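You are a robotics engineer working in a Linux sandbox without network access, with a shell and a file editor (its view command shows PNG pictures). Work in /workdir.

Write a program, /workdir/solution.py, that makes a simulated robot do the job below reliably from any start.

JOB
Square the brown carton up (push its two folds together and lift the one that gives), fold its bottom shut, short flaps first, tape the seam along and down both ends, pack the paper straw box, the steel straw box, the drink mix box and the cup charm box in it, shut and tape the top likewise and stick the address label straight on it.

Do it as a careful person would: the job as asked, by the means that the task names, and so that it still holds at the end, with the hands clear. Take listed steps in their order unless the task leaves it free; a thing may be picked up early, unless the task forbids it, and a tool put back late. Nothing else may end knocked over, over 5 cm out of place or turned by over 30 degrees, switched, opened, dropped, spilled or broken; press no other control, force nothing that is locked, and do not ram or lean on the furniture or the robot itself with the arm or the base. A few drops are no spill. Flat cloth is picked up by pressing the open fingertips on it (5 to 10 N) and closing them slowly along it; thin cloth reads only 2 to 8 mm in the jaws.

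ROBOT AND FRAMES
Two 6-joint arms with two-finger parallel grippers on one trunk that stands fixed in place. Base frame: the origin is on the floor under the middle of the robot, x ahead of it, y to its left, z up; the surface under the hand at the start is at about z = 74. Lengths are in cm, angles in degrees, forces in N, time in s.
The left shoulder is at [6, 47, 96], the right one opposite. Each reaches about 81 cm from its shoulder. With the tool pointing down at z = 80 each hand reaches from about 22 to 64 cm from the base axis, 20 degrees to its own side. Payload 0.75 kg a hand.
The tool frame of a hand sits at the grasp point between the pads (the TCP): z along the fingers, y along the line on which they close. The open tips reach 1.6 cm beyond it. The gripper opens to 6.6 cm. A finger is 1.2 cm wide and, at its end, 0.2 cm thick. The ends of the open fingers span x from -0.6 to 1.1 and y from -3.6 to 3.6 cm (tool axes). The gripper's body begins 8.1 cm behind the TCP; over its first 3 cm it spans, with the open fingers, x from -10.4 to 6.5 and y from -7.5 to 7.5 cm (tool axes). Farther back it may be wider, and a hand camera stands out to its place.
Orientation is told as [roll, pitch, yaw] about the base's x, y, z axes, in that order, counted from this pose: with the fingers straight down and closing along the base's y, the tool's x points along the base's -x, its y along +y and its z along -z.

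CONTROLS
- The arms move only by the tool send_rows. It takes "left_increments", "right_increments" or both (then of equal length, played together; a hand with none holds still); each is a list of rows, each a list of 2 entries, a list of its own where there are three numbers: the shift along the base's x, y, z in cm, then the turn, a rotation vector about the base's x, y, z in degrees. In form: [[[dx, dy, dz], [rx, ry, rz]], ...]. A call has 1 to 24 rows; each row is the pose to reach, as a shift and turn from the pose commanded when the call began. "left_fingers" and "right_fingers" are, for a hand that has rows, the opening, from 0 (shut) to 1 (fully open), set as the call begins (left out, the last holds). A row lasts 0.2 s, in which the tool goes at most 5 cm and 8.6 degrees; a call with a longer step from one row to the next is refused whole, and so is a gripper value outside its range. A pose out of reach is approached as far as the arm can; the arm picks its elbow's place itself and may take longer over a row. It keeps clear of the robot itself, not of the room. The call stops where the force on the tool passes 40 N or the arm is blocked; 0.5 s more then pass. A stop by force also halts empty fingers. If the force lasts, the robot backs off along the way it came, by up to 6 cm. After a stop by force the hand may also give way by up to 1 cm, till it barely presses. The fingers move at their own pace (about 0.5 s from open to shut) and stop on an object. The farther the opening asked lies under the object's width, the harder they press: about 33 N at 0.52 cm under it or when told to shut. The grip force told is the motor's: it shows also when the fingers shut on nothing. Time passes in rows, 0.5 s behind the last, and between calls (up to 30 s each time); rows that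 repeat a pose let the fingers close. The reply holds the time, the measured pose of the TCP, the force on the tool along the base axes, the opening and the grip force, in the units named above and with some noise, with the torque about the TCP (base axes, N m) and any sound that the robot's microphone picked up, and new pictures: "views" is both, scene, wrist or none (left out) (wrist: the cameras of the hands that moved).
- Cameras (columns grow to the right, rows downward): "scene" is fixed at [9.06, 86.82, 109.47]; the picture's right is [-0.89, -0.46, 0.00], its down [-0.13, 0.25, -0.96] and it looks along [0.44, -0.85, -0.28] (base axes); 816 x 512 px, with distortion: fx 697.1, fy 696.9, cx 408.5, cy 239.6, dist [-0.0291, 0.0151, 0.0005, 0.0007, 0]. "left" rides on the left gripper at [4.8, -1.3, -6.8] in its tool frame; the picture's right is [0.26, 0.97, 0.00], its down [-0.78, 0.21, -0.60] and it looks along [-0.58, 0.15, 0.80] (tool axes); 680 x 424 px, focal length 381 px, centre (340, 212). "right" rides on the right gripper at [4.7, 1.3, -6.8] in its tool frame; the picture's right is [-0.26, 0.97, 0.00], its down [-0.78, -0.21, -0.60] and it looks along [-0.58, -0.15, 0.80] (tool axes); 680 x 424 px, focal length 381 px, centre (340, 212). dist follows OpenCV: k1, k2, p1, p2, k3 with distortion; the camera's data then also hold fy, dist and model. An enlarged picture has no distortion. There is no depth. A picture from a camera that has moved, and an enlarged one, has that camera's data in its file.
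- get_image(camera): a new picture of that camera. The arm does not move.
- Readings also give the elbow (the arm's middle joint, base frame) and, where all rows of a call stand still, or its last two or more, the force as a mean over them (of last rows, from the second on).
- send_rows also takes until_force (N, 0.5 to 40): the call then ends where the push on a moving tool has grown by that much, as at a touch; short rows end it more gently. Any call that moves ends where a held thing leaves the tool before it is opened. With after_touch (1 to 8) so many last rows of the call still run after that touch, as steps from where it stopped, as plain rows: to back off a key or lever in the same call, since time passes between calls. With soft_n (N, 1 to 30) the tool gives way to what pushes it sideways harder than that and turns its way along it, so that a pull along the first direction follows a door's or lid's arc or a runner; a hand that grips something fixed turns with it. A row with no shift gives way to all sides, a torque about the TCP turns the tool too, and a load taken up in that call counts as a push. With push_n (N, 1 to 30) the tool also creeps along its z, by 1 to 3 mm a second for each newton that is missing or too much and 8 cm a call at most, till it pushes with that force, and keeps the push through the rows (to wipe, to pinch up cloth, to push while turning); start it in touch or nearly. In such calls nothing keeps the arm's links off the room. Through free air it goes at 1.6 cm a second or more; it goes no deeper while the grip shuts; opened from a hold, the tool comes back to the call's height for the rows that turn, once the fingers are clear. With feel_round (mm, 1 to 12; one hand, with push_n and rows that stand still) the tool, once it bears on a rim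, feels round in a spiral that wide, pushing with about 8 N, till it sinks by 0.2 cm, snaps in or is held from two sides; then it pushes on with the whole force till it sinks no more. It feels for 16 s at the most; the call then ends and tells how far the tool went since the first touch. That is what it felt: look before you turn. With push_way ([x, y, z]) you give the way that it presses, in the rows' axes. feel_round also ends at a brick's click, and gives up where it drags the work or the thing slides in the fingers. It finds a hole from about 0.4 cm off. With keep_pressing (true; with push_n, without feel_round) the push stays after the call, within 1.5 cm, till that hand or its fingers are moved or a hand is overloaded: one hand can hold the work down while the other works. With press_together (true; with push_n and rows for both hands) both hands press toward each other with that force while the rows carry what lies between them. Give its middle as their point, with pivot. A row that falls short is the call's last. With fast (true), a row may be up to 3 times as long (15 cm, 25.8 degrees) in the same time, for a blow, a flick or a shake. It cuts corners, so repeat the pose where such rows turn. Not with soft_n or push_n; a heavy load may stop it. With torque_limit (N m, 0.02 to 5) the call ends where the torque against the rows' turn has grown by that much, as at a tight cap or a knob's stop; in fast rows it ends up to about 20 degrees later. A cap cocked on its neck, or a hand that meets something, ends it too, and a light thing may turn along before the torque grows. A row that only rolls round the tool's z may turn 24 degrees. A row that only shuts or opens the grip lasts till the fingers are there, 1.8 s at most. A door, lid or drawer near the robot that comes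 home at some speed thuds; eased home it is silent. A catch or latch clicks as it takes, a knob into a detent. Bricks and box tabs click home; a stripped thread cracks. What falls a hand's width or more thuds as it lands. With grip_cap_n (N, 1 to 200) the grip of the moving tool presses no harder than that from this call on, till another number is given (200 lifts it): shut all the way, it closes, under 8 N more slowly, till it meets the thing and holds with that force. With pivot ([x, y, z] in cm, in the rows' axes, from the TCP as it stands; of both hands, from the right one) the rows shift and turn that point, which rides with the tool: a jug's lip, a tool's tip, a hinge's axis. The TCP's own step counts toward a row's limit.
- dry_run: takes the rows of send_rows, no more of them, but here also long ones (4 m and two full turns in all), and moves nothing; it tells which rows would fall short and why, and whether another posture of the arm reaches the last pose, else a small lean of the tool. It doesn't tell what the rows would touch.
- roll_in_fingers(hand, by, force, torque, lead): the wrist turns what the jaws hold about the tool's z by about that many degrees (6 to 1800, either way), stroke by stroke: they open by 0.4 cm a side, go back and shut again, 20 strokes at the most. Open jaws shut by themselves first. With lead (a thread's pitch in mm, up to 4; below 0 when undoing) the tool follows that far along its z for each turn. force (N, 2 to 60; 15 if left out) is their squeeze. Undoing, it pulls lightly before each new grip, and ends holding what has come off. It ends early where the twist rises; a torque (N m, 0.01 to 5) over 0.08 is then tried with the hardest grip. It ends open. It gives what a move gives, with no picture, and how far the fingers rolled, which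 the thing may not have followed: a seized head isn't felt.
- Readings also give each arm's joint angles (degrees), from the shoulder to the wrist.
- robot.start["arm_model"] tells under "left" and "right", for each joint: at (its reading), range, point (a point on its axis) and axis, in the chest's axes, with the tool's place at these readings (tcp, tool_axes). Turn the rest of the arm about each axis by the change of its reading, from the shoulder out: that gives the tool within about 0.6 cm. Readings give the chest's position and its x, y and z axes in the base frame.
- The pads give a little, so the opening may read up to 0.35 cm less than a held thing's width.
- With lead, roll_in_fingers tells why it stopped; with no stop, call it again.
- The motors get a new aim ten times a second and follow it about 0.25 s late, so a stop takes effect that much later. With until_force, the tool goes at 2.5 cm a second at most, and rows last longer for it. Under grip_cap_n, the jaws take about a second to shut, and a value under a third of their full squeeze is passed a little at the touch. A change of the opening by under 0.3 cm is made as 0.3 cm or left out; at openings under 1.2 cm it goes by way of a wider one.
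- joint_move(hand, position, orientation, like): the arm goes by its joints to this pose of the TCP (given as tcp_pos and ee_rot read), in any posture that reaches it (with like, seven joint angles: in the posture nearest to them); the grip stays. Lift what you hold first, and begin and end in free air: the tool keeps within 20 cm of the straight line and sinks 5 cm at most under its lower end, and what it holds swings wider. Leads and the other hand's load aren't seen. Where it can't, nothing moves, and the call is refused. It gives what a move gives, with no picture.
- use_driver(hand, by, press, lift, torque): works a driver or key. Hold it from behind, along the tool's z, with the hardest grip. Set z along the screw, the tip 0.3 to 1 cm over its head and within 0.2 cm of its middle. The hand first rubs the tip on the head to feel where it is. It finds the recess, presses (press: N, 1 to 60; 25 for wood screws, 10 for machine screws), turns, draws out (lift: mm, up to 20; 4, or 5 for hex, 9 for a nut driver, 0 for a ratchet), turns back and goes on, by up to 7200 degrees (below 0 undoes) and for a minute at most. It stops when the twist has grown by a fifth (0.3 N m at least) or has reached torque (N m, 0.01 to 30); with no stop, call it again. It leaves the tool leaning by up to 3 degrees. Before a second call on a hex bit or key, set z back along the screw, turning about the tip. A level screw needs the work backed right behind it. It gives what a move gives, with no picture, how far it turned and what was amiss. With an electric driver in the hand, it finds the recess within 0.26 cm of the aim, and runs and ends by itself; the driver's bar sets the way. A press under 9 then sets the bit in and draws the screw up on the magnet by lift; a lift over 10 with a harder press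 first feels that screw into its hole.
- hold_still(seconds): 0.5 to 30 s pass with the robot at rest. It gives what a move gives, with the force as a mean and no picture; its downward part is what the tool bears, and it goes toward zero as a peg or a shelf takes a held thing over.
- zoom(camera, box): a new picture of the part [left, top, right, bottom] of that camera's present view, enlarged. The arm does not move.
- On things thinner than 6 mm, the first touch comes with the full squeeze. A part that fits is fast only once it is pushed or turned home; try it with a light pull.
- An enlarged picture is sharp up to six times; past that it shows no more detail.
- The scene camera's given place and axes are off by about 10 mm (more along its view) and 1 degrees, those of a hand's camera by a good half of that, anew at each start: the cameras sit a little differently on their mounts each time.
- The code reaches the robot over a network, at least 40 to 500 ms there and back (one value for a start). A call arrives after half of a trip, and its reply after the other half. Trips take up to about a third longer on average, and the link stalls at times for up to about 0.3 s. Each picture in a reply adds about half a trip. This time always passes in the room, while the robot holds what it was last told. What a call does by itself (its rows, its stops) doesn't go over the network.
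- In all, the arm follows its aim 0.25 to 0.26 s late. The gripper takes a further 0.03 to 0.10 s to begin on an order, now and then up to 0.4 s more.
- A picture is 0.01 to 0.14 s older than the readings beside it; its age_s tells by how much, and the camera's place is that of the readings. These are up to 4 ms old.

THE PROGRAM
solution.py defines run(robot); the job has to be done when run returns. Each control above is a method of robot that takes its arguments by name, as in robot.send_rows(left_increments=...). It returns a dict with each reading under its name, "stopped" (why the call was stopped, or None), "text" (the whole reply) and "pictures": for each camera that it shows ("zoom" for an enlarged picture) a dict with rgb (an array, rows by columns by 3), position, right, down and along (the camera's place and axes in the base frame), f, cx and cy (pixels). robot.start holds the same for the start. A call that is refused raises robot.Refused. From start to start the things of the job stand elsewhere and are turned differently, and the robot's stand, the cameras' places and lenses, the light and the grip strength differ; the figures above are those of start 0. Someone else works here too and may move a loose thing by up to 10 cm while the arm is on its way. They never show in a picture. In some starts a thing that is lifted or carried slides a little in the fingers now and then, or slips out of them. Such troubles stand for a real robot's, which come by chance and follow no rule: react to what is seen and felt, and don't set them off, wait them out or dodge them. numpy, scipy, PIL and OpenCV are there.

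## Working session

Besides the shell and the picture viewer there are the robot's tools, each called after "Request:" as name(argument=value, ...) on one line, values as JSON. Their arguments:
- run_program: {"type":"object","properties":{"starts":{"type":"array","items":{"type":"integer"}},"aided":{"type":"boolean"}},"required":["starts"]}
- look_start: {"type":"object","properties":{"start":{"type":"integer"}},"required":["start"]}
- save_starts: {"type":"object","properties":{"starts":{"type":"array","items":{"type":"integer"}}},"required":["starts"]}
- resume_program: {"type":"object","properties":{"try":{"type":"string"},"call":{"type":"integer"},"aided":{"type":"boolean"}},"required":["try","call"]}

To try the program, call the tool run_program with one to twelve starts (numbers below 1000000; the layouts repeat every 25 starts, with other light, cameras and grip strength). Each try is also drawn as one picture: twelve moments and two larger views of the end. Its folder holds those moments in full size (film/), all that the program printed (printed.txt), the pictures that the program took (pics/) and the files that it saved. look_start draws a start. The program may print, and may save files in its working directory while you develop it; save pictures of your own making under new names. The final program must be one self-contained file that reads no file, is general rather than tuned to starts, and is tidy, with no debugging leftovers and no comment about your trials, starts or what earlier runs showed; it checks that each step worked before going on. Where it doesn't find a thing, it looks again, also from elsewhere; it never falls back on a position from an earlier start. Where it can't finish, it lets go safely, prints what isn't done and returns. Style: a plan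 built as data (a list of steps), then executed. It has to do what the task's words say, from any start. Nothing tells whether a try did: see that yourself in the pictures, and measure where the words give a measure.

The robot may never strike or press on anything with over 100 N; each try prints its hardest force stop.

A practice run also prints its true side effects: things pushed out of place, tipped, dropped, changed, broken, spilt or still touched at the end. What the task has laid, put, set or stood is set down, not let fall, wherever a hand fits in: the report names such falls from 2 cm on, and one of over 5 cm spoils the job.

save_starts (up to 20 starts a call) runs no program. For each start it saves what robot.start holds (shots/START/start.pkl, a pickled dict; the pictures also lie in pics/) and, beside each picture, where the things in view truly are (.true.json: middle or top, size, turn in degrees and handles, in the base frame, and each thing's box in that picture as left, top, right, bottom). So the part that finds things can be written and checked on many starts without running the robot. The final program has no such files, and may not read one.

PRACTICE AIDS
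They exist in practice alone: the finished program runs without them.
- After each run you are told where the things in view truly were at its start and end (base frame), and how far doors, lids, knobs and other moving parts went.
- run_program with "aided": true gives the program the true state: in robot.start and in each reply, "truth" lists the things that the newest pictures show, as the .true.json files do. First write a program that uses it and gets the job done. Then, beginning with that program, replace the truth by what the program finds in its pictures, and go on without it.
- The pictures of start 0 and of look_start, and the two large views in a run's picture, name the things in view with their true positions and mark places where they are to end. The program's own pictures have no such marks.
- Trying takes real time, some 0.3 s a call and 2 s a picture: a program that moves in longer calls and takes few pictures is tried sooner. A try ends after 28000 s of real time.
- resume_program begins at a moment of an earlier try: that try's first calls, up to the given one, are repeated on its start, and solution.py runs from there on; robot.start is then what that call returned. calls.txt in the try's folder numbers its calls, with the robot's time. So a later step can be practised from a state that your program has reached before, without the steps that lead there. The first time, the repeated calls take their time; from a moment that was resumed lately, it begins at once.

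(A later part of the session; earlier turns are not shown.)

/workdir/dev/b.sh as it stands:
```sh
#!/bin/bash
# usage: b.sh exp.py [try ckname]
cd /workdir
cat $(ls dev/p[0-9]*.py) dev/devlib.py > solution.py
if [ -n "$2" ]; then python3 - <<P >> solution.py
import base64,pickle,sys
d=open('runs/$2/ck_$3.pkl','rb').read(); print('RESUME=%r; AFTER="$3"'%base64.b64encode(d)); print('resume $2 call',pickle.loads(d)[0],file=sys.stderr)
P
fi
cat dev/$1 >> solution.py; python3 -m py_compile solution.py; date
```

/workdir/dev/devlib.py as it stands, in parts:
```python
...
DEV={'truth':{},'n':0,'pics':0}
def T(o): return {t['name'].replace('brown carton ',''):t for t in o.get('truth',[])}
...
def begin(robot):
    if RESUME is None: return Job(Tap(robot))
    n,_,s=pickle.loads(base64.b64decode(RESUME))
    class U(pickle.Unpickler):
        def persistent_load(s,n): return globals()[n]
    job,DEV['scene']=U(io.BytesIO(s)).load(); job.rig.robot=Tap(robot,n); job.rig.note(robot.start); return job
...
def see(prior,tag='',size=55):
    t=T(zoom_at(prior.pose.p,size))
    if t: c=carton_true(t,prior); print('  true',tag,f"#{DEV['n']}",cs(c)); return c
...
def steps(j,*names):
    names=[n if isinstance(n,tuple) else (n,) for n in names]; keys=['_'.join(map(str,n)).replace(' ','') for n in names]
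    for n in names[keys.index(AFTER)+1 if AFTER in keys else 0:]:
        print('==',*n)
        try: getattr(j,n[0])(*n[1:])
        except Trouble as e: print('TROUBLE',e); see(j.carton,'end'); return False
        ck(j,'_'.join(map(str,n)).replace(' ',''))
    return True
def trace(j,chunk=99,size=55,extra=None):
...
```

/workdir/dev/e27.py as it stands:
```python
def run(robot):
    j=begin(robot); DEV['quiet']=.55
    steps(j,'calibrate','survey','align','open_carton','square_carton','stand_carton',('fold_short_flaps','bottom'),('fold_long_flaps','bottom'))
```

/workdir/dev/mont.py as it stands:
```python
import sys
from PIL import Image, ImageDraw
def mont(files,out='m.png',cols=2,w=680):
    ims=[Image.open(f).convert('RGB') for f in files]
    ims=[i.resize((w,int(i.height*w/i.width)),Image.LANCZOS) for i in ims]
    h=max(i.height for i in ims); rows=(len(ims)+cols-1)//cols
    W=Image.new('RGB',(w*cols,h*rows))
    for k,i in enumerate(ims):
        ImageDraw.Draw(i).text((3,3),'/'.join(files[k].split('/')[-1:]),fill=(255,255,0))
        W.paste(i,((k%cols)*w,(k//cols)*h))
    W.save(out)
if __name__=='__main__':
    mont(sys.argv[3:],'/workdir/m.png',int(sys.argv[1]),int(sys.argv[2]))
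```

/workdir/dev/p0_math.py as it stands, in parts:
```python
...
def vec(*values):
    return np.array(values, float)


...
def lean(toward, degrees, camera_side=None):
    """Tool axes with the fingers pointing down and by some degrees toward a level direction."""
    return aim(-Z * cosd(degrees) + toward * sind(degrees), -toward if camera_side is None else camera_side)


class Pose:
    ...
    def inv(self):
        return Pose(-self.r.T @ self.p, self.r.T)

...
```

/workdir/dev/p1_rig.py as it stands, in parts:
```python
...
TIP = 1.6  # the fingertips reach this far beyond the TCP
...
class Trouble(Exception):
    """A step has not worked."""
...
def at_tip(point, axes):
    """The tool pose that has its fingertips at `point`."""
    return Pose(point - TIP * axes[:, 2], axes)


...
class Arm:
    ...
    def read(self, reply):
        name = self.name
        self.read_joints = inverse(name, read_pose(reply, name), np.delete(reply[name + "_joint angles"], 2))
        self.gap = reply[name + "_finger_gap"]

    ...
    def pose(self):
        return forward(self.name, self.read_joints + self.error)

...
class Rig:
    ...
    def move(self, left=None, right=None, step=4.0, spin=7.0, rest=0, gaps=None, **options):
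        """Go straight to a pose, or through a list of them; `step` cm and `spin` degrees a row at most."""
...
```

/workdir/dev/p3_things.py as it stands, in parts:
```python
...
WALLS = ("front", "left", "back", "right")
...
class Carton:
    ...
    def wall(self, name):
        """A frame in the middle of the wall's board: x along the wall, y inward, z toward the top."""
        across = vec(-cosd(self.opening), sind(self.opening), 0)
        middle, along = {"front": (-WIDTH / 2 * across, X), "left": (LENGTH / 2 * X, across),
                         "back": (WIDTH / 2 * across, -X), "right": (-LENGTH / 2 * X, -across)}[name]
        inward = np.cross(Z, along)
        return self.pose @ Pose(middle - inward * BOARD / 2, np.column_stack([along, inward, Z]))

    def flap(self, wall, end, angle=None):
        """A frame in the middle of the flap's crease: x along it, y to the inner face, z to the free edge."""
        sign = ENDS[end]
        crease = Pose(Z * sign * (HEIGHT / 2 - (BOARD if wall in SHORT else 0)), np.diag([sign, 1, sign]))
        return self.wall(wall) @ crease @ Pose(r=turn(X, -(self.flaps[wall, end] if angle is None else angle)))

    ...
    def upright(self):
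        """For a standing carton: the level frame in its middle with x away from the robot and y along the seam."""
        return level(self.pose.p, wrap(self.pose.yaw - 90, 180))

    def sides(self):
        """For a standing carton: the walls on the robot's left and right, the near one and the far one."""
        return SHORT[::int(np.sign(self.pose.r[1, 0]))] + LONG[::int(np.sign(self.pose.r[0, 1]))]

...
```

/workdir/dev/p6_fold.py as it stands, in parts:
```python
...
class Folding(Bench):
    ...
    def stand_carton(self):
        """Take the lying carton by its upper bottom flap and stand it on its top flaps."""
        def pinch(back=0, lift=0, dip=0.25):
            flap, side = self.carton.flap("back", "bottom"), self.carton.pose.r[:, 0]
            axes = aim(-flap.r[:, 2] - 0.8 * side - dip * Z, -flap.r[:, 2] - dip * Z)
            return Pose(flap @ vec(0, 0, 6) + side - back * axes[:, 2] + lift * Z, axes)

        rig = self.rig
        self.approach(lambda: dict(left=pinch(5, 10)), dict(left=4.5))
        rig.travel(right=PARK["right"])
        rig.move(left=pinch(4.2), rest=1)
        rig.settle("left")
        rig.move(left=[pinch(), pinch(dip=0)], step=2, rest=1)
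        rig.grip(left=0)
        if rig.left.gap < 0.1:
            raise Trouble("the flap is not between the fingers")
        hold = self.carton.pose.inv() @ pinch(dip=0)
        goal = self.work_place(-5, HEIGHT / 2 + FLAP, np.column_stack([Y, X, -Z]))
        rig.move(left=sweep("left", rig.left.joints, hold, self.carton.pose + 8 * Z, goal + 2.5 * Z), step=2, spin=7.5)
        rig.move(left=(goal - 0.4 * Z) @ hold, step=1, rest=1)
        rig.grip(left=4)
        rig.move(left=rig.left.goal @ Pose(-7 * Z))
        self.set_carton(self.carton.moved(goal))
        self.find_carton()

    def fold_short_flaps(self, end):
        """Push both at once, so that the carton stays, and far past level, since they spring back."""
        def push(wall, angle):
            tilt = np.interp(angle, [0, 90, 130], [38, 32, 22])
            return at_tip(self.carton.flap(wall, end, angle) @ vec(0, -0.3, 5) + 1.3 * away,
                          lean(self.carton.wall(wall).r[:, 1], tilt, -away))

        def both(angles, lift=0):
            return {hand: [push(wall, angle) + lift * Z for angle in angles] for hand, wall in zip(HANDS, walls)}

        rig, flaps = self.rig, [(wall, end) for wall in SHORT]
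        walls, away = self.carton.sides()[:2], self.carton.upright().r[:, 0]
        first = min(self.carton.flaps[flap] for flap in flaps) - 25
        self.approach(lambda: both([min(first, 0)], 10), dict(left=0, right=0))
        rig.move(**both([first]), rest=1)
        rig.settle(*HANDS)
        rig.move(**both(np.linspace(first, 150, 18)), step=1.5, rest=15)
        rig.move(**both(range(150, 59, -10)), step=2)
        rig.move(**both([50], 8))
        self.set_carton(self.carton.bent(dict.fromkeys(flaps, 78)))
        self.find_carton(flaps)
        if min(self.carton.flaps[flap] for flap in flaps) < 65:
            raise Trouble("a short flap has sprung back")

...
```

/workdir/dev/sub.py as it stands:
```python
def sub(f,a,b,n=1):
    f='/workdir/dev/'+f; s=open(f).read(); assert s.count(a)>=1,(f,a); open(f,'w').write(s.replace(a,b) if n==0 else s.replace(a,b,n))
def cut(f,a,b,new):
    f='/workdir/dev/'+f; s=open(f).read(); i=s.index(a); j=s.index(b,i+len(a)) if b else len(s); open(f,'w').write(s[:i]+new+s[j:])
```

```bash
cd /workdir; python3 - <<'E'
exec(open('/workdir/dev/sub.py').read())
sub('p6_fold.py','self.carton.pose + 8 * Z, goal + 2.5 * Z)','self.carton.pose + 11 * Z, goal + 6 * Z)')
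sub('p6_fold.py','''        rig.move(left=(goal - 0.4 * Z) @ hold, step=1, rest=1)''','''        rig.move(left=[(goal + 2 * Z) @ hold, (goal - 0.4 * Z) @ hold], step=1, rest=1)''')
sub('p6_fold.py','''            return at_tip(self.carton.flap(wall, end, angle) @ vec(0, -0.3, 5) + 1.3 * away,
                          lean(self.carton.wall(wall).r[:, 1], tilt, -away))
''','''            point = self.carton.flap(wall, end, angle) @ vec(0, -0.3, 5)
            along, inward = self.carton.wall(wall).r.T[:2]
            away = along * np.sign(along[0])
            return at_tip(point + away * (1.3 + (self.carton.pose.p - point) @ away), lean(inward, tilt, -away))
''')
sub('p6_fold.py','''        walls, away = self.carton.sides()[:2], self.carton.upright().r[:, 0]
''','''        walls = self.carton.sides()[:2]
''')
E
dev/b.sh e27.py 073_start6 square_carton
```

```text
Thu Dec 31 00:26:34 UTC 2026resume 073_start6 call 112
```

Request:
resume_program(try="073_start6", call=112, aided=true)

```text
start 6: the program ran to its end; ended at 339 s after 45 calls; force stops 0; side effects: none; picture: runs/075_start6/film.png
truly, at the start (base frame, cm): brown carton middle [46.4, 9.2, 74.2], turned -80.0 degrees; paper straw box middle [45.8, 50.0, 76.0], turned -7.0 degrees; brown carton inside top [42.3, 8.4, 81.3], turned -80.0 degrees; steel straw box middle [44.9, 42.8, 75.6], turned -7.0 degrees; drink mix box middle [49.2, 34.8, 76.2], turned -7.0 degrees; cup charm box middle [38.9, 36.1, 75.9], turned -7.0 degrees; address label middle [54.4, -22.0, 81.5], turned -90.0 degrees; red tape gun middle [44.9, -39.5, 76.9], turned 5.0 degrees; white goods tray middle [44.9, 42.7, 74.6], turned -97.0 degrees; brown carton left bottom flap middle [37.9, 11.2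, 74.8], turned to 0.0 degrees (shut 90.0, open 0.0); brown carton left wall middle [45.8, 12.6, 74.8], turned to 2.0 degrees (shut 90.0, open 0.0); brown carton front bottom flap middle [38.2, 7.7, 74.2], turned to 0.0 degrees (shut 90.0, open 0.0); brown carton left top flap middle [53.7, 14.0, 74.8], turned to 0.0 degrees (shut 90.0, open 0.0); brown carton front top flap middle [54.7, 10.6, 74.2], turned to 0.0 degrees (shut 90.0, open 0.0)
truly, at the end (base frame, cm): brown carton middle [33.1, -2.3, 85.9], turned -56.0 degrees; paper straw box middle [45.8, 50.0, 76.0], turned -7.0 degrees; steel straw box middle [44.9, 42.8, 75.6], turned -7.0 degrees; drink mix box middle [49.2, 34.8, 76.2], turned -7.0 degrees; cup charm box middle [38.9, 36.1, 75.9], turned -7.0 degrees; address label middle [54.4, -22.0, 81.5], turned -90.0 degrees; brown carton left bottom flap middle [34.4, 6.9, 93.9], turned to 1.3 degrees (shut 90.0, open 0.0); brown carton front bottom flap middle [33.0, -2.3, 94.3], turned to -0.3 degrees (shut 90.0, open 0.0); brown carton left wall middle [34.4, 7.0, 85.9], turned to 58.0 degrees (shut 90.0, open 0.0); brown carton right bottom flap middle [46.0, -10.7, 93.9], turned to 3.3 degrees (shut 90.0, open 0.0); brown carton back bottom flap middle [47.4, -1.6, 94.3], turned to -0.7 degrees (shut 90.0, open 0.0); brown carton right wall middle [46.1, -10.9, 85.9], turned to 58.0 degrees (shut 90.0, open 0.0); brown carton left top flap middle [34.4, 7.0, 77.9], turned to 0.0 degrees (shut 90.0, open 0.0); red tape gun middle [44.9, -39.5, 76.9], turned 5.0 degrees; brown carton back wall middle [47.4, -1.6, 85.9], turned to 122.0 degrees (shut 90.0, open 0.0); brown carton right top flap middle [46.0, -10.9, 77.9], turned to 0.0 degrees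 (shut 90.0, open 0.0)
truly, parts that move: brown carton left bottom flap turns from 90 (shut) to 0 (open) degrees: 0 at the start, 0 to 6 on the way, 1.3 at the end; brown carton left wall turns from 90 (shut) to 0 (open) degrees: 2 at the start, 2 to 87.4 on the way, 58 at the end; brown carton front bottom flap turns from 90 (shut) to 0 (open) degrees: 0 at the start, -4 to 0 on the way, -0.3 at the end; brown carton left top flap turns from 90 (shut) to 0 (open) degrees: 0 at the start, 0 to 0 on the way, 0 at the end; brown carton front top flap turns from 90 (shut) to 0 (open) degrees: 0 at the start, 0 to 0.2 on the way, 0.2 at the end; brown carton back bottom flap turns from 90 (shut) to 0 (open) degrees: 0.4 at the start, -1.6 to 0.4 on the way, -0.7 at the end; brown carton right bottom flap turns from 90 (shut) to 0 (open) degrees: -0.1 at the start, -0.1 to 3.4 on the way, 3.3 at the end; brown carton back wall turns from 90 (shut) to 0 (open) degrees: 92.6 at the start, 92.6 to 151.6 on the way, 122 at the end
== stand_carton
carton #133 sup=0.69 p=[38.6 -5.  85.8] yaw=89 ez=-1.00 o=87  ERR=[ 0.3  0.2 -0.1][ 0. -0. -1.] o3 
== fold_short_flaps bottom
carton #148 sup=0.26 p=[39.3 -1.2 85.8] yaw=119 ez=-1.00 o=82 b=0,0,0,3 ERR=[-1.   0.8 -0.1][-0.  0. -5.] o24 
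carton #152 sup=0.27 p=[39.8 -0.9 85.8] yaw=119 ez=-1.00 o=72 b=0,5,0,-4 ERR=[-0.5  1.  -0.1][-0.  0. -5.] o14 rb-8
carton #156 sup=0.33 p=[40.1 -1.  85.8] yaw=120 ez=-1.00 o=68 b=0,8,0,-3 ERR=[-0.1  0.9 -0.1][-0.  0. -4.] o10 lb6 rb-6
TROUBLE the carton was not found
  true end #157 p=[40.2 -1.9 85.9] yaw=124 ez=-1.00 o=58 b=0,1,-1,3
```

```bash
cd /workdir; cat > dev/e31.py <<'E'
def run(robot):
    j=begin(robot); DEV['quiet']=.55; state={'c':j.carton}
    def x(tag):
        state['c']=c=see(state['c'],tag,45) or state['c']
        print('     tips',[ (c.pose.inv()@(a.pose@(TIP*Z))).round(1) for a in j.rig.arms.values()],[a.gap for a in j.rig.arms.values()])
    trace(j,4,extra=x)
    old=j.find_carton
    def stop(*a): raise Trouble('stop')
    j.find_carton=stop
    steps(j,'stand_carton',('fold_short_flaps','bottom'))
E
dev/b.sh e31.py 075_start6 stand_carton
```

```text
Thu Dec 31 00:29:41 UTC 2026resume 075_start6 call 133
```

Request:
resume_program(try="075_start6", call=133, aided=true)

```text
start 6: the program ran to its end; ended at 296 s after 36 calls; force stops 0; side effects: none; picture: runs/076_start6/film.png
truly, at the start (base frame, cm): brown carton middle [46.4, 9.2, 74.2], turned -80.0 degrees; paper straw box middle [45.8, 50.0, 76.0], turned -7.0 degrees; brown carton inside top [42.3, 8.4, 81.3], turned -80.0 degrees; steel straw box middle [44.9, 42.8, 75.6], turned -7.0 degrees; drink mix box middle [49.2, 34.8, 76.2], turned -7.0 degrees; cup charm box middle [38.9, 36.1, 75.9], turned -7.0 degrees; address label middle [54.4, -22.0, 81.5], turned -90.0 degrees; red tape gun middle [44.9, -39.5, 76.9], turned 5.0 degrees; white goods tray middle [44.9, 42.7, 74.6], turned -97.0 degrees; brown carton left bottom flap middle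 [37.9, 11.2, 74.8], turned to 0.0 degrees (shut 90.0, open 0.0); brown carton left wall middle [45.8, 12.6, 74.8], turned to 2.0 degrees (shut 90.0, open 0.0); brown carton front bottom flap middle [38.2, 7.7, 74.2], turned to 0.0 degrees (shut 90.0, open 0.0); brown carton left top flap middle [53.7, 14.0, 74.8], turned to 0.0 degrees (shut 90.0, open 0.0); brown carton front top flap middle [54.7, 10.6, 74.2], turned to 0.0 degrees (shut 90.0, open 0.0)
truly, at the end (base frame, cm): brown carton middle [30.9, -5.0, 85.9], turned -89.0 degrees; paper straw box middle [45.8, 50.0, 76.0], turned -7.0 degrees; brown carton inside top [38.1, -4.9, 90.1], turned -89.0 degrees; steel straw box middle [44.9, 42.8, 75.6], turned -7.0 degrees; drink mix box middle [49.2, 34.8, 76.2], turned -7.0 degrees; cup charm box middle [38.9, 36.1, 75.9], turned -7.0 degrees; address label middle [54.4, -22.0, 81.5], turned -90.0 degrees; brown carton left bottom flap middle [37.9, 2.0, 91.0], turned to 78.7 degrees (shut 90.0, open 0.0); brown carton right bottom flap middle [38.3, -12.4, 91.0], turned to 78.7 degrees (shut 90.0, open 0.0); brown carton back bottom flap middle [45.4, -5.4, 94.3], turned to -1.4 degrees (shut 90.0, open 0.0); brown carton front bottom flap middle [30.8, -5.0, 94.3], turned to -1.5 degrees (shut 90.0, open 0.0); brown carton left wall middle [38.0, 5.5, 85.9], turned to 87.5 degrees (shut 90.0, open 0.0); brown carton right wall middle [38.2, -15.9, 85.9], turned to 87.5 degrees (shut 90.0, open 0.0); brown carton back wall middle [45.3, -5.4, 85.9], turned to 92.5 degrees (shut 90.0, open 0.0); brown carton left top flap middle [38.0, 5.5, 77.9], turned to 0.0 degrees (shut 90.0, open 0.0); brown carton right top flap middle [38.2, -15.9, 77.9], turned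 to 0.0 degrees (shut 90.0, open 0.0)
truly, parts that move: brown carton left bottom flap turns from 90 (shut) to 0 (open) degrees: 0 at the start, 0 to 133 on the way, 78.7 at the end; brown carton left wall turns from 90 (shut) to 0 (open) degrees: 2 at the start, 2 to 87.8 on the way, 87.5 at the end; brown carton front bottom flap turns from 90 (shut) to 0 (open) degrees: 0 at the start, -3.4 to 0 on the way, -1.5 at the end; brown carton left top flap turns from 90 (shut) to 0 (open) degrees: 0 at the start, 0 to 0 on the way, 0 at the end; brown carton front top flap turns from 90 (shut) to 0 (open) degrees: 0 at the start, 0 to 0 on the way, 0 at the end; brown carton back bottom flap turns from 90 (shut) to 0 (open) degrees: 0.4 at the start, -3.9 to 0.4 on the way, -1.4 at the end; brown carton right bottom flap turns from 90 (shut) to 0 (open) degrees: -0.1 at the start, -0.1 to 132.9 on the way, 78.7 at the end; brown carton back wall turns from 90 (shut) to 0 (open) degrees: 92.6 at the start, 92.2 to 96.5 on the way, 92.5 at the end
== fold_short_flaps bottom
  true L394 #138 p=[38.3 -5.2 85.9] yaw=90 ez=-1.00 o=84 
     tips [array([ 13.1,   2.7, -18.6]), array([-12.9,   0.5, -18.5])] [0.0, 0.0]
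  true L1129 #140 p=[38.3 -5.2 85.9] yaw=90 ez=-1.00 o=84 
     tips [array([13.2,  2.5, -8.9]), array([-13. ,   0.6,  -8.5])] [0.0, 0.0]
  true L1131 #144 p=[38.3 -5.3 85.9] yaw=90 ez=-1.00 o=84 b=0,3,0,3
     tips [array([10.9,  2.5, -9.2]), array([-10.3,   0.9,  -9.5])] [0.0, 0.0]
  true L1131 #146 p=[38.5 -5.3 85.9] yaw=91 ez=-1.00 o=84 b=-1,34,-1,36
     tips [array([ 8.5,  3.4, -8.2]), array([-7.7,  1.6, -8.4])] [0.0, 0.0]
  true L1131 #148 p=[38.6 -5.5 85.9] yaw=90 ez=-1.00 o=86 b=-3,73,-4,74
     tips [array([ 6.8,  3.4, -5.9]), array([-5.6,  1.6, -5.8])] [0.0, 0.0]
  true L1131 #150 p=[38.1 -5.4 85.9] yaw=91 ez=-1.00 o=87 b=-2,122,-2,117
     tips [array([ 6.4,  2.2, -2. ]), array([-5.8,  1.5, -2.3])] [0.0, 0.0]
  true L1131 #152 p=[38.  -5.2 85.9] yaw=90 ez=-1.00 o=88 b=-2,133,-1,133
     tips [array([ 7. ,  2.2, -1.2]), array([-6.5,  1.2, -1.2])] [0.0, 0.0]
  true L1131 #154 p=[38.  -5.2 85.9] yaw=90 ez=-1.00 o=88 b=-2,133,-1,133
     tips [array([ 7. ,  2.2, -1.2]), array([-6.5,  1.2, -1.2])] [0.0, 0.0]
  true L1131 #156 p=[37.9 -5.2 85.9] yaw=91 ez=-1.00 o=88 b=-2,133,-1,133
     tips [array([ 7. ,  2.2, -1.2]), array([-6.5,  1.2, -1.2])] [0.0, 0.0]
  true L1131 #158 p=[37.9 -5.2 85.9] yaw=91 ez=-1.00 o=88 b=-2,133,-1,133
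     tips [array([ 7. ,  2.2, -1.2]), array([-6.5,  1.2, -1.2])] [0.0, 0.0]
  true L1131 #160 p=[37.9 -5.2 85.9] yaw=91 ez=-1.00 o=88 b=-2,133,-1,133
     tips [array([ 7. ,  2.2, -1.2]), array([-6.5,  1.3, -1.2])] [0.0, 0.0]
  true L1132 #162 p=[38.1 -5.2 85.9] yaw=91 ez=-1.00 o=88 b=-2,119,-1,110
     tips [array([ 6.,  2., -2.]), array([-5.5,  1.3, -2.8])] [0.0, 0.0]
  true L1132 #164 p=[38.1 -5.2 85.9] yaw=91 ez=-1.00 o=88 b=-2,82,-1,79
     tips [array([ 5.7,  2.2, -5.4]), array([-5.4,  1.3, -6. ])] [0.0, 0.0]
  true L1132 #166 p=[38.1 -5.2 85.9] yaw=91 ez=-1.00 o=88 b=-2,79,-1,79
     tips [array([ 6.5,  2.3, -7. ]), array([-6.1,  1.2, -7.6])] [0.0, 0.0]
  true L1133 #168 p=[38.1 -5.2 85.9] yaw=91 ez=-1.00 o=88 b=-2,79,-1,79
     tips [array([  7. ,   2.2, -15.6]), array([ -6.8,   1.1, -16.2])] [0.0, 0.0]
TROUBLE stop
  true end #169 p=[38.1 -5.2 85.9] yaw=91 ez=-1.00 o=88 b=-2,79,-1,79
```

```bash
cd /workdir; tail -26 runs/075_start6/calls.txt | cut -c1-200; ls runs/075_start6/film; python3 dev/mont.py 3 520 runs/075_start6/film/0[4-9]*
```

```text
132 265.4 s send_rows
133 265.5 s get_image
134 270.0 s send_rows
135 270.1 s get_image
136 270.2 s get_image
137 272.5 s send_rows
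138 273.9 s send_rows
139 274.9 s send_rows
140 275.9 s send_rows
141 281.0 s send_rows
142 283.8 s send_rows
143 286.4 s send_rows
144 287.6 s send_rows
145 290.9 s send_rows
146 291.0 s get_image
147 294.3 s send_rows
148 294.4 s get_image
149 303.5 s send_rows
150 303.6 s get_image
151 306.3 s send_rows
152 306.4 s get_image
153 319.4 s send_rows
154 319.5 s get_image
155 322.8 s send_rows
156 322.9 s get_image
157 338.6 s zoom
00_227s.png
01_240s.png
02_240s.png
03_253s.png
04_270s.png
05_286s.png
06_286s.png
07_303s.png
08_320s.png
09_339s.png
10_339s.png
11_339s.png
```

View /workdir/m.png

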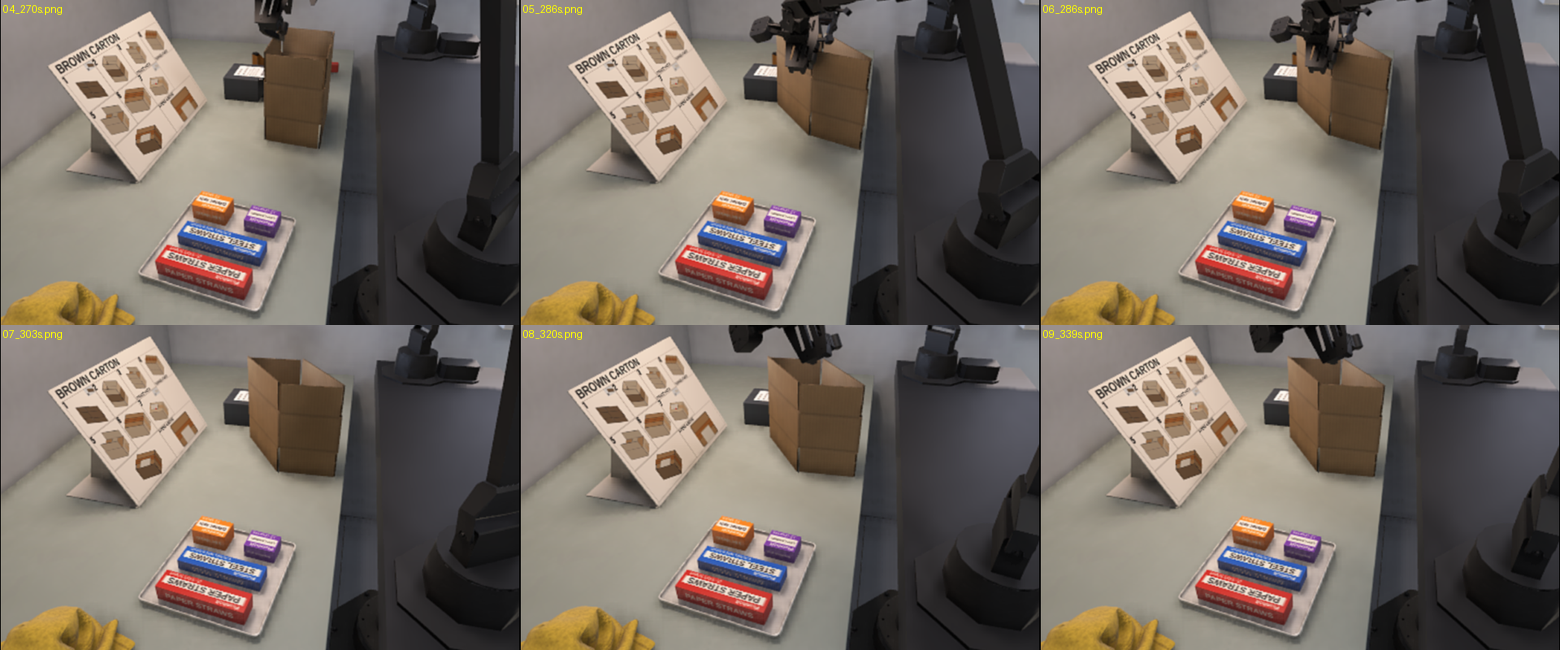

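```bash
cd /workdir; cat > dev/e31.py <<'E'
def run(robot):
    j=begin(robot); DEV['quiet']=.55; state={'c':j.carton,'n':0}
    def x(tag):
        state['c']=c=see(state['c'],tag,35) or state['c']; state['n']+=1
        print('     tips',[ (c.pose.inv()@(a.pose@(TIP*Z))).round(1) for a in j.rig.arms.values()],[(c.flaps[w,'bottom']) for w in WALLS])
        if state['n']>2: raise Trouble('stop')
    old=j.rig.settle
    def settle(*a): old(*a); trace(j,6,extra=x)
    j.rig.settle=settle
    steps(j,'stand_carton',('fold_short_flaps','bottom'))
E
dev/b.sh e31.py 075_start6 stand_carton
```

```text
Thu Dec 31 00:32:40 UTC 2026resume 075_start6 call 133
```

Request:
resume_program(try="075_start6", call=133, aided=true)

```text
start 6: the program ran to its end; ended at 282 s after 14 calls; force stops 0; side effects: parcel left bottom is still touched; parcel right bottom is still touched; picture: runs/077_start6/film.png
truly, at the start (base frame, cm): brown carton middle [46.4, 9.2, 74.2], turned -80.0 degrees; paper straw box middle [45.8, 50.0, 76.0], turned -7.0 degrees; brown carton inside top [42.3, 8.4, 81.3], turned -80.0 degrees; steel straw box middle [44.9, 42.8, 75.6], turned -7.0 degrees; drink mix box middle [49.2, 34.8, 76.2], turned -7.0 degrees; cup charm box middle [38.9, 36.1, 75.9], turned -7.0 degrees; address label middle [54.4, -22.0, 81.5], turned -90.0 degrees; red tape gun middle [44.9, -39.5, 76.9], turned 5.0 degrees; white goods tray middle [44.9, 42.7, 74.6], turned -97.0 degrees; brown carton left bottom flap middle [37.9, 11.2, 74.8], turned to 0.0 degrees (shut 90.0, open 0.0); brown carton left wall middle [45.8, 12.6, 74.8], turned to 2.0 degrees (shut 90.0, open 0.0); brown carton front bottom flap middle [38.2, 7.7, 74.2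], turned to 0.0 degrees (shut 90.0, open 0.0); brown carton left top flap middle [53.7, 14.0, 74.8], turned to 0.0 degrees (shut 90.0, open 0.0); brown carton front top flap middle [54.7, 10.6, 74.2], turned to 0.0 degrees (shut 90.0, open 0.0)
truly, at the end (base frame, cm): brown carton middle [30.9, -5.1, 85.9], turned -90.0 degrees; paper straw box middle [45.8, 50.0, 76.0], turned -7.0 degrees; brown carton inside top [38.1, -5.1, 90.1], turned -90.0 degrees; steel straw box middle [44.9, 42.8, 75.6], turned -7.0 degrees; drink mix box middle [49.2, 34.8, 76.2], turned -7.0 degrees; cup charm box middle [38.9, 36.1, 75.9], turned -7.0 degrees; address label middle [54.4, -22.0, 81.5], turned -90.0 degrees; brown carton right bottom flap middle [38.2, -13.4, 87.9], turned to 132.8 degrees (shut 90.0, open 0.0); brown carton left bottom flap middle [37.9, 2.7, 87.9], turned to 133.0 degrees (shut 90.0, open 0.0); brown carton right wall middle [38.1, -16.1, 85.9], turned to 87.4 degrees (shut 90.0, open 0.0); brown carton left wall middle [38.0, 5.3, 85.9], turned to 87.4 degrees (shut 90.0, open 0.0); brown carton back wall middle [45.2, -5.6, 85.9], turned to 92.6 degrees (shut 90.0, open 0.0); brown carton back bottom flap middle [45.3, -5.6, 94.3], turned to -1.5 degrees (shut 90.0, open 0.0); brown carton right top flap middle [38.1, -16.1, 77.9], turned to 0.0 degrees (shut 90.0, open 0.0); brown carton left top flap middle [38.0, 5.3, 77.9], turned to 0.0 degrees (shut 90.0, open 0.0); brown carton front bottom flap middle [30.8, -5.1, 94.3], turned to -1.5 degrees (shut 90.0, open 0.0)
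truly, parts that move: brown carton left bottom flap turns from 90 (shut) to 0 (open) degrees: 0 at the start, 0 to 133 on the way, 133 at the end; brown carton left wall turns from 90 (shut) to 0 (open) degrees: 2 at the start, 2 to 87.4 on the way, 87.4 at the end; brown carton front bottom flap turns from 90 (shut) to 0 (open) degrees: 0 at the start, -2.9 to 0 on the way, -1.5 at the end; brown carton left top flap turns from 90 (shut) to 0 (open) degrees: 0 at the start, 0 to 0 on the way, 0 at the end; brown carton front top flap turns from 90 (shut) to 0 (open) degrees: 0 at the start, 0 to 0 on the way, 0 at the end; brown carton right bottom flap turns from 90 (shut) to 0 (open) degrees: -0.1 at the start, -0.1 to 133 on the way, 132.8 at the end; brown carton right wall turns from 90 (shut) to 0 (open) degrees: 84 at the start, 83.4 to 87.4 on the way, 87.4 at the end; brown carton back bottom flap turns from 90 (shut) to 0 (open) degrees: -0.1 at the start, -3.5 to -0.1 on the way, -1.5 at the end
== fold_short_flaps bottom
  true L1131 #142 p=[38.5 -5.3 85.9] yaw=90 ez=-1.00 o=83 b=0,16,0,16
     tips [array([ 9.8,  3. , -8.8]), array([-9.2,  1.3, -9.2])] [-0.0, 15.6, -0.1, 16.2]
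  true L1131 #144 p=[38.6 -5.5 85.9] yaw=90 ez=-1.00 o=86 b=-3,74,-4,76
     tips [array([ 6.7,  3.3, -5.8]), array([-5.6,  1.5, -5.7])] [-2.9, 74.5, -3.5, 75.9]
  true L1131 #146 p=[38.  -5.4 85.9] yaw=90 ez=-1.00 o=87 b=-2,133,-2,133
     tips [array([ 7. ,  2.2, -1.3]), array([-6.5,  1.3, -1.2])] [-1.5, 133.0, -1.5, 132.9]
TROUBLE stop
  true end #147 p=[38.  -5.4 85.9] yaw=90 ez=-1.00 o=87 b=-2,133,-2,133
```

```bash
cd /workdir; cat > dev/e32.py <<'E'
def run(robot):
    j=begin(robot); c=see(j.carton,'now',35); print([ (c.pose.inv()@(a.pose@(TIP*Z))).round(1) for a in j.rig.arms.values()],c.flaps)
E
dev/b.sh e32.py 075_start6 stand_carton; tail -16 runs/077_start6/calls.txt
```

```text
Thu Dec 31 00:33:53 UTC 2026
132 265.4 s send_rows
133 265.5 s get_image
134 269.6 s send_rows
135 269.7 s get_image
136 269.9 s get_image
137 272.1 s send_rows
138 273.5 s send_rows
139 274.5 s send_rows
140 275.5 s send_rows
141 277.5 s send_rows
142 277.6 s zoom
143 279.5 s send_rows
144 279.6 s zoom
145 281.5 s send_rows
146 281.6 s zoom
147 281.8 s zoomresume 075_start6 call 133
```

Request:
resume_program(try="075_start6", call=140, aided=true)

```text
start 6: the program ran to its end; ended at 276 s after 1 calls; force stops 0; side effects: none; picture: runs/078_start6/film.png
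truly, at the start (base frame, cm): brown carton middle [46.4, 9.2, 74.2], turned -80.0 degrees; paper straw box middle [45.8, 50.0, 76.0], turned -7.0 degrees; brown carton inside top [42.3, 8.4, 81.3], turned -80.0 degrees; steel straw box middle [44.9, 42.8, 75.6], turned -7.0 degrees; drink mix box middle [49.2, 34.8, 76.2], turned -7.0 degrees; cup charm box middle [38.9, 36.1, 75.9], turned -7.0 degrees; address label middle [54.4, -22.0, 81.5], turned -90.0 degrees; red tape gun middle [44.9, -39.5, 76.9], turned 5.0 degrees; white goods tray middle [44.9, 42.7, 74.6], turned -97.0 degrees; brown carton left bottom flap middle [37.9, 11.2, 74.8], turned to 0.0 degrees (shut 90.0, open 0.0); brown carton left wall middle [45.8, 12.6, 74.8], turned to 2.0 degrees (shut 90.0, open 0.0); brown carton front bottom flap middle [38.2, 7.7, 74.2], turned to 0.0 degrees (shut 90.0, open 0.0); brown carton left top flap middle [53.7, 14.0, 74.8], turned to 0.0 degrees (shut 90.0, open 0.0); brown carton front top flap middle [54.7, 10.6, 74.2], turned to 0.0 degrees (shut 90.0, open 0.0)
truly, at the end (base frame, cm): brown carton middle [31.2, -4.5, 85.9], turned -90.0 degrees; paper straw box middle [45.8, 50.0, 76.0], turned -7.0 degrees; brown carton inside top [38.3, -4.5, 90.1], turned -90.0 degrees; steel straw box middle [44.9, 42.8, 75.6], turned -7.0 degrees; drink mix box middle [49.2, 34.8, 76.2], turned -7.0 degrees; cup charm box middle [38.9, 36.1, 75.9], turned -7.0 degrees; address label middle [54.4, -22.0, 81.5], turned -90.0 degrees; brown carton right bottom flap middle [38.3, -15.9, 93.9], turned to -0.1 degrees (shut 90.0, open 0.0); brown carton left bottom flap middle [38.3, 5.5, 93.9], turned to 0.4 degrees (shut 90.0, open 0.0); brown carton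 left wall middle [38.3, 5.5, 85.9], turned to 84.0 degrees (shut 90.0, open 0.0); brown carton right wall middle [38.3, -15.9, 85.9], turned to 84.0 degrees (shut 90.0, open 0.0); brown carton back bottom flap middle [45.5, -5.9, 94.3], turned to -0.1 degrees (shut 90.0, open 0.0); brown carton front bottom flap middle [31.2, -4.5, 94.3], turned to -0.0 degrees (shut 90.0, open 0.0); brown carton back wall middle [45.5, -5.9, 85.9], turned to 96.0 degrees (shut 90.0, open 0.0); brown carton left top flap middle [38.3, 5.5, 77.9], turned to 0.0 degrees (shut 90.0, open 0.0); brown carton right top flap middle [38.3, -15.9, 77.9], turned to 0.0 degrees (shut 90.0, open 0.0)
truly, parts that move: brown carton left bottom flap turns from 90 (shut) to 0 (open) degrees: 0 at the start, 0 to 0.4 on the way, 0.4 at the end; brown carton left wall turns from 90 (shut) to 0 (open) degrees: 2 at the start, 2 to 84 on the way, 84 at the end; brown carton front bottom flap turns from 90 (shut) to 0 (open) degrees: 0 at the start, 0 to 0 on the way, -0 at the end; brown carton left top flap turns from 90 (shut) to 0 (open) degrees: 0 at the start, 0 to 0 on the way, 0 at the end; brown carton front top flap turns from 90 (shut) to 0 (open) degrees: 0 at the start, 0 to 0 on the way, 0 at the end; brown carton right bottom flap turns from 90 (shut) to 0 (open) degrees: -0.1 at the start, -0.1 to -0.1 on the way, -0.1 at the end; brown carton right wall turns from 90 (shut) to 0 (open) degrees: 84 at the start, 84 to 84 on the way, 84 at the end; brown carton back bottom flap turns from 90 (shut) to 0 (open) degrees: -0.1 at the start, -0.1 to -0.1 on the way, -0.1 at the end
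  true now #134 p=[38.3 -5.2 85.9] yaw=90 ez=-1.00 o=84 
[array([13.2,  2.6, -8.8]), array([-12.9,   0.5,  -8.9])] {('front', 'bottom'): -0.0, ('front', 'top'): 0.0, ('left', 'bottom'): 0.4, ('left', 'top'): 0.0, ('back', 'bottom'): -0.1, ('back', 'top'): 0.0, ('right', 'bottom'): -0.1, ('right', 'top'): 0.0}
```

```bash
cd /workdir; sed -i 's/trace(j,6,extra=x)/trace(j,22,extra=x)/; s/state\[.n.\]>2/state["n"]>0/' dev/e31.py; dev/b.sh e31.py 075_start6 stand_carton; diff <(sed -n '/def fold_short/,/def fold_long/p' solution.py) <(sed -n '/def fold_short/,/def fold_long/p' runs/075_start6/solution.py)
```

```text
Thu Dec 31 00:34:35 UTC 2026resume 075_start6 call 133
```

Request:
resume_program(try="075_start6", call=133, aided=true)

```text
start 6: the program ran to its end; ended at 281 s after 10 calls; force stops 0; side effects: parcel back is still touched; parcel left bottom is still touched; parcel front bottom is still touched; picture: runs/079_start6/film.png
truly, at the start (base frame, cm): brown carton middle [46.4, 9.2, 74.2], turned -80.0 degrees; paper straw box middle [45.8, 50.0, 76.0], turned -7.0 degrees; brown carton inside top [42.3, 8.4, 81.3], turned -80.0 degrees; steel straw box middle [44.9, 42.8, 75.6], turned -7.0 degrees; drink mix box middle [49.2, 34.8, 76.2], turned -7.0 degrees; cup charm box middle [38.9, 36.1, 75.9], turned -7.0 degrees; address label middle [54.4, -22.0, 81.5], turned -90.0 degrees; red tape gun middle [44.9, -39.5, 76.9], turned 5.0 degrees; white goods tray middle [44.9, 42.7, 74.6], turned -97.0 degrees; brown carton left bottom flap middle [37.9, 11.2, 74.8], turned to 0.0 degrees (shut 90.0, open 0.0); brown carton left wall middle [45.8, 12.6, 74.8], turned to 2.0 degrees (shut 90.0, open 0.0); brown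 carton front bottom flap middle [38.2, 7.7, 74.2], turned to 0.0 degrees (shut 90.0, open 0.0); brown carton left top flap middle [53.7, 14.0, 74.8], turned to 0.0 degrees (shut 90.0, open 0.0); brown carton front top flap middle [54.7, 10.6, 74.2], turned to 0.0 degrees (shut 90.0, open 0.0)
truly, at the end (base frame, cm): brown carton middle [32.4, -3.0, 85.9], turned -55.0 degrees; paper straw box middle [45.8, 50.0, 76.0], turned -7.0 degrees; brown carton inside top [38.3, 1.1, 90.1], turned -55.0 degrees; steel straw box middle [44.9, 42.8, 75.6], turned -7.0 degrees; drink mix box middle [49.2, 34.8, 76.2], turned -7.0 degrees; cup charm box middle [38.9, 36.1, 75.9], turned -7.0 degrees; address label middle [54.4, -22.0, 81.5], turned -90.0 degrees; brown carton right wall middle [45.1, -14.2, 85.9], turned to 33.2 degrees (shut 90.0, open 0.0); brown carton right bottom flap middle [45.2, -13.8, 93.9], turned to 7.5 degrees (shut 90.0, open 0.0); brown carton left bottom flap middle [33.0, 3.0, 93.9], turned to 5.9 degrees (shut 90.0, open 0.0); brown carton back wall middle [45.8, -7.9, 85.9], turned to 146.8 degrees (shut 90.0, open 0.0); brown carton front bottom flap middle [32.3, -3.1, 94.3], turned to -3.4 degrees (shut 90.0, open 0.0); brown carton left wall middle [33.2, 3.3, 85.9], turned to 33.2 degrees (shut 90.0, open 0.0); brown carton back bottom flap middle [46.0, -7.8, 94.3], turned to -4.9 degrees (shut 90.0, open 0.0); brown carton right top flap middle [45.0, -14.2, 77.9], turned to 0.0 degrees (shut 90.0, open 0.0); brown carton back top flap middle [45.6, -8.0, 77.5], turned to 1.9 degrees (shut 90.0, open 0.0)
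truly, parts that move: brown carton left bottom flap turns from 90 (shut) to 0 (open) degrees: 0 at the start, 0 to 5.9 on the way, 5.9 at the end; brown carton left wall turns from 90 (shut) to 0 (open) degrees: 2 at the start, 2 to 84 on the way, 33.2 at the end; brown carton front bottom flap turns from 90 (shut) to 0 (open) degrees: 0 at the start, -3.4 to 0 on the way, -3.4 at the end; brown carton left top flap turns from 90 (shut) to 0 (open) degrees: 0 at the start, 0 to 0 on the way, 0 at the end; brown carton front top flap turns from 90 (shut) to 0 (open) degrees: 0 at the start, 0 to 0 on the way, 0 at the end; brown carton right bottom flap turns from 90 (shut) to 0 (open) degrees: -0.1 at the start, -0.1 to 7.5 on the way, 7.5 at the end; brown carton right wall turns from 90 (shut) to 0 (open) degrees: 84 at the start, 33.2 to 84 on the way, 33.2 at the end; brown carton back bottom flap turns from 90 (shut) to 0 (open) degrees: -0.1 at the start, -4.9 to -0.1 on the way, -4.9 at the end
== fold_short_flaps bottom
  true L1131 #142 p=[39.1 -5.4 85.9] yaw=125 ez=-1.00 o=33 b=-3,6,-5,8
     tips [array([ 4.2,  5.2, -4.9]), array([-5.8, -3.4, -1.6])] [-3.4, 5.9, -4.9, 7.5]
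TROUBLE stop
  true end #143 p=[39.1 -5.4 85.9] yaw=125 ez=-1.00 o=33 b=-3,6,-5,8
```

```bash
cd /workdir; python3 - <<'E'
exec(open('/workdir/dev/sub.py').read())
cut('p6_fold.py','''    def fold_short_flaps(self, end):''','''        def both(angles''','''    def fold_short_flaps(self, end):
        """Push both at once, so that the carton stays, and far past level, since they spring back.

        Each push begins a little toward its fold, which keeps the carton square while the flaps enter.
        """
        def push(wall, angle):
            tilt, aside = np.interp(angle, [0, 90, 130], [38, 32, 22]), np.interp(angle, [40, 100], [1.5, 0])
            point, away = self.carton.flap(wall, end, angle) @ vec(0, -0.3, 5), self.carton.upright().r[:, 0]
            point += away * (1.3 + (self.carton.pose.p - point) @ away) - aside * self.carton.wall(wall).r[:, 0]
            return at_tip(point, lean(self.carton.wall(wall).r[:, 1], tilt, -away))

''')
E
sed -n '/def fold_short/,/def fold_long/p' dev/p6_fold.py; dev/b.sh e31.py 075_start6 stand_carton
```

```text
    def fold_short_flaps(self, end):
        """Push both at once, so that the carton stays, and far past level, since they spring back.

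        Each push begins a little toward its fold, which keeps the carton square while the flaps enter.
        """
        def push(wall, angle):
            tilt, aside = np.interp(angle, [0, 90, 130], [38, 32, 22]), np.interp(angle, [40, 100], [1.5, 0])
            point, away = self.carton.flap(wall, end, angle) @ vec(0, -0.3, 5), self.carton.upright().r[:, 0]
            point += away * (1.3 + (self.carton.pose.p - point) @ away) - aside * self.carton.wall(wall).r[:, 0]
            return at_tip(point, lean(self.carton.wall(wall).r[:, 1], tilt, -away))

        def both(angles, lift=0):
            return {hand: [push(wall, angle) + lift * Z for angle in angles] for hand, wall in zip(HANDS, walls)}

        rig, flaps = self.rig, [(wall, end) for wall in SHORT]
        walls = self.carton.sides()[:2]
        first = min(self.carton.flaps[flap] for flap in flaps) - 25
        self.approach(lambda: both([min(first, 0)], 10), dict(left=0, right=0))
        rig.move(**both([first]), rest=1)
        rig.settle(*HANDS)
        rig.move(**both(np.linspace(first, 150, 18)), step=1.5, rest=15)
        rig.move(**both(range(150, 59, -10)), step=2)
        rig.move(**both([50], 8))
        self.set_carton(self.carton.bent(dict.fromkeys(flaps, 78)))
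        self.find_carton(flaps)
        if min(self.carton.flaps[flap] for flap in flaps) < 65:
            raise Trouble("a short flap has sprung back")

    def fold_long_flaps(self, end):
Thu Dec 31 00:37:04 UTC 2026resume 075_start6 call 133
```

Request:
resume_program(try="075_start6", call=133, aided=true)

```text
start 6: the program ran to its end; ended at 281 s after 10 calls; force stops 0; side effects: parcel left bottom is still touched; parcel right bottom is still touched; picture: runs/080_start6/film.png
truly, at the start (base frame, cm): brown carton middle [46.4, 9.2, 74.2], turned -80.0 degrees; paper straw box middle [45.8, 50.0, 76.0], turned -7.0 degrees; brown carton inside top [42.3, 8.4, 81.3], turned -80.0 degrees; steel straw box middle [44.9, 42.8, 75.6], turned -7.0 degrees; drink mix box middle [49.2, 34.8, 76.2], turned -7.0 degrees; cup charm box middle [38.9, 36.1, 75.9], turned -7.0 degrees; address label middle [54.4, -22.0, 81.5], turned -90.0 degrees; red tape gun middle [44.9, -39.5, 76.9], turned 5.0 degrees; white goods tray middle [44.9, 42.7, 74.6], turned -97.0 degrees; brown carton left bottom flap middle [37.9, 11.2, 74.8], turned to 0.0 degrees (shut 90.0, open 0.0); brown carton left wall middle [45.8, 12.6, 74.8], turned to 2.0 degrees (shut 90.0, open 0.0); brown carton front bottom flap middle [38.2, 7.7, 74.2], turned to 0.0 degrees (shut 90.0, open 0.0); brown carton left top flap middle [53.7, 14.0, 74.8], turned to 0.0 degrees (shut 90.0, open 0.0); brown carton front top flap middle [54.7, 10.6, 74.2], turned to 0.0 degrees (shut 90.0, open 0.0)
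truly, at the end (base frame, cm): brown carton middle [30.5, -5.5, 85.9], turned -93.0 degrees; paper straw box middle [45.8, 50.0, 76.0], turned -7.0 degrees; brown carton inside top [37.6, -5.8, 90.1], turned -93.0 degrees; steel straw box middle [44.9, 42.8, 75.6], turned -7.0 degrees; drink mix box middle [49.2, 34.8, 76.2], turned -7.0 degrees; cup charm box middle [38.9, 36.1, 75.9], turned -7.0 degrees; address label middle [54.4, -22.0, 81.5], turned -90.0 degrees; brown carton left bottom flap middle [38.1, 2.5, 87.9], turned to 133.5 degrees (shut 90.0, open 0.0); brown carton right bottom flap middle [37.2, -13.6, 87.9], turned to 132.8 degrees (shut 90.0, open 0.0); brown carton left wall middle [38.1, 5.1, 85.9], turned to 91.9 degrees (shut 90.0, open 0.0); brown carton right wall middle [37.2, -16.3, 85.9], turned to 91.9 degrees (shut 90.0, open 0.0); brown carton back wall middle [44.8, -5.7, 85.9], turned to 88.1 degrees (shut 90.0, open 0.0); brown carton back bottom flap middle [44.9, -5.7, 94.3], turned to -0.1 degrees (shut 90.0, open 0.0); brown carton left top flap middle [38.1, 5.1, 77.9], turned to 0.0 degrees (shut 90.0, open 0.0); brown carton right top flap middle [37.2, -16.3, 77.9], turned to 0.0 degrees (shut 90.0, open 0.0); brown carton front bottom flap middle [30.5, -5.5, 94.3], turned to -0.0 degrees (shut 90.0, open 0.0)
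truly, parts that move: brown carton left bottom flap turns from 90 (shut) to 0 (open) degrees: 0 at the start, 0 to 133.5 on the way, 133.5 at the end; brown carton left wall turns from 90 (shut) to 0 (open) degrees: 2 at the start, 2 to 91.9 on the way, 91.9 at the end; brown carton front bottom flap turns from 90 (shut) to 0 (open) degrees: 0 at the start, 0 to 0 on the way, -0 at the end; brown carton left top flap turns from 90 (shut) to 0 (open) degrees: 0 at the start, 0 to 0 on the way, 0 at the end; brown carton front top flap turns from 90 (shut) to 0 (open) degrees: 0 at the start, 0 to 0 on the way, 0 at the end; brown carton right bottom flap turns from 90 (shut) to 0 (open) degrees: -0.1 at the start, -0.1 to 132.8 on the way, 132.8 at the end; brown carton right wall turns from 90 (shut) to 0 (open) degrees: 84 at the start, 84 to 91.9 on the way, 91.9 at the end; brown carton back bottom flap turns from 90 (shut) to 0 (open) degrees: -0.1 at the start, -0.1 to -0.1 on the way, -0.1 at the end
== fold_short_flaps bottom
  true L1133 #142 p=[37.7 -5.6 85.9] yaw=87 ez=-1.00 o=92 b=0,134,0,133
     tips [array([ 7.4,  1.7, -1.4]), array([-6.3,  2.4, -1.1])] [-0.0, 133.5, -0.1, 132.8]
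TROUBLE stop
  true end #143 p=[37.7 -5.6 85.9] yaw=87 ez=-1.00 o=92 b=0,134,0,133
```

```bash
cd /workdir; dev/b.sh e27.py 075_start6 stand_carton
```

```text
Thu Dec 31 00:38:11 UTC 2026resume 075_start6 call 133
```

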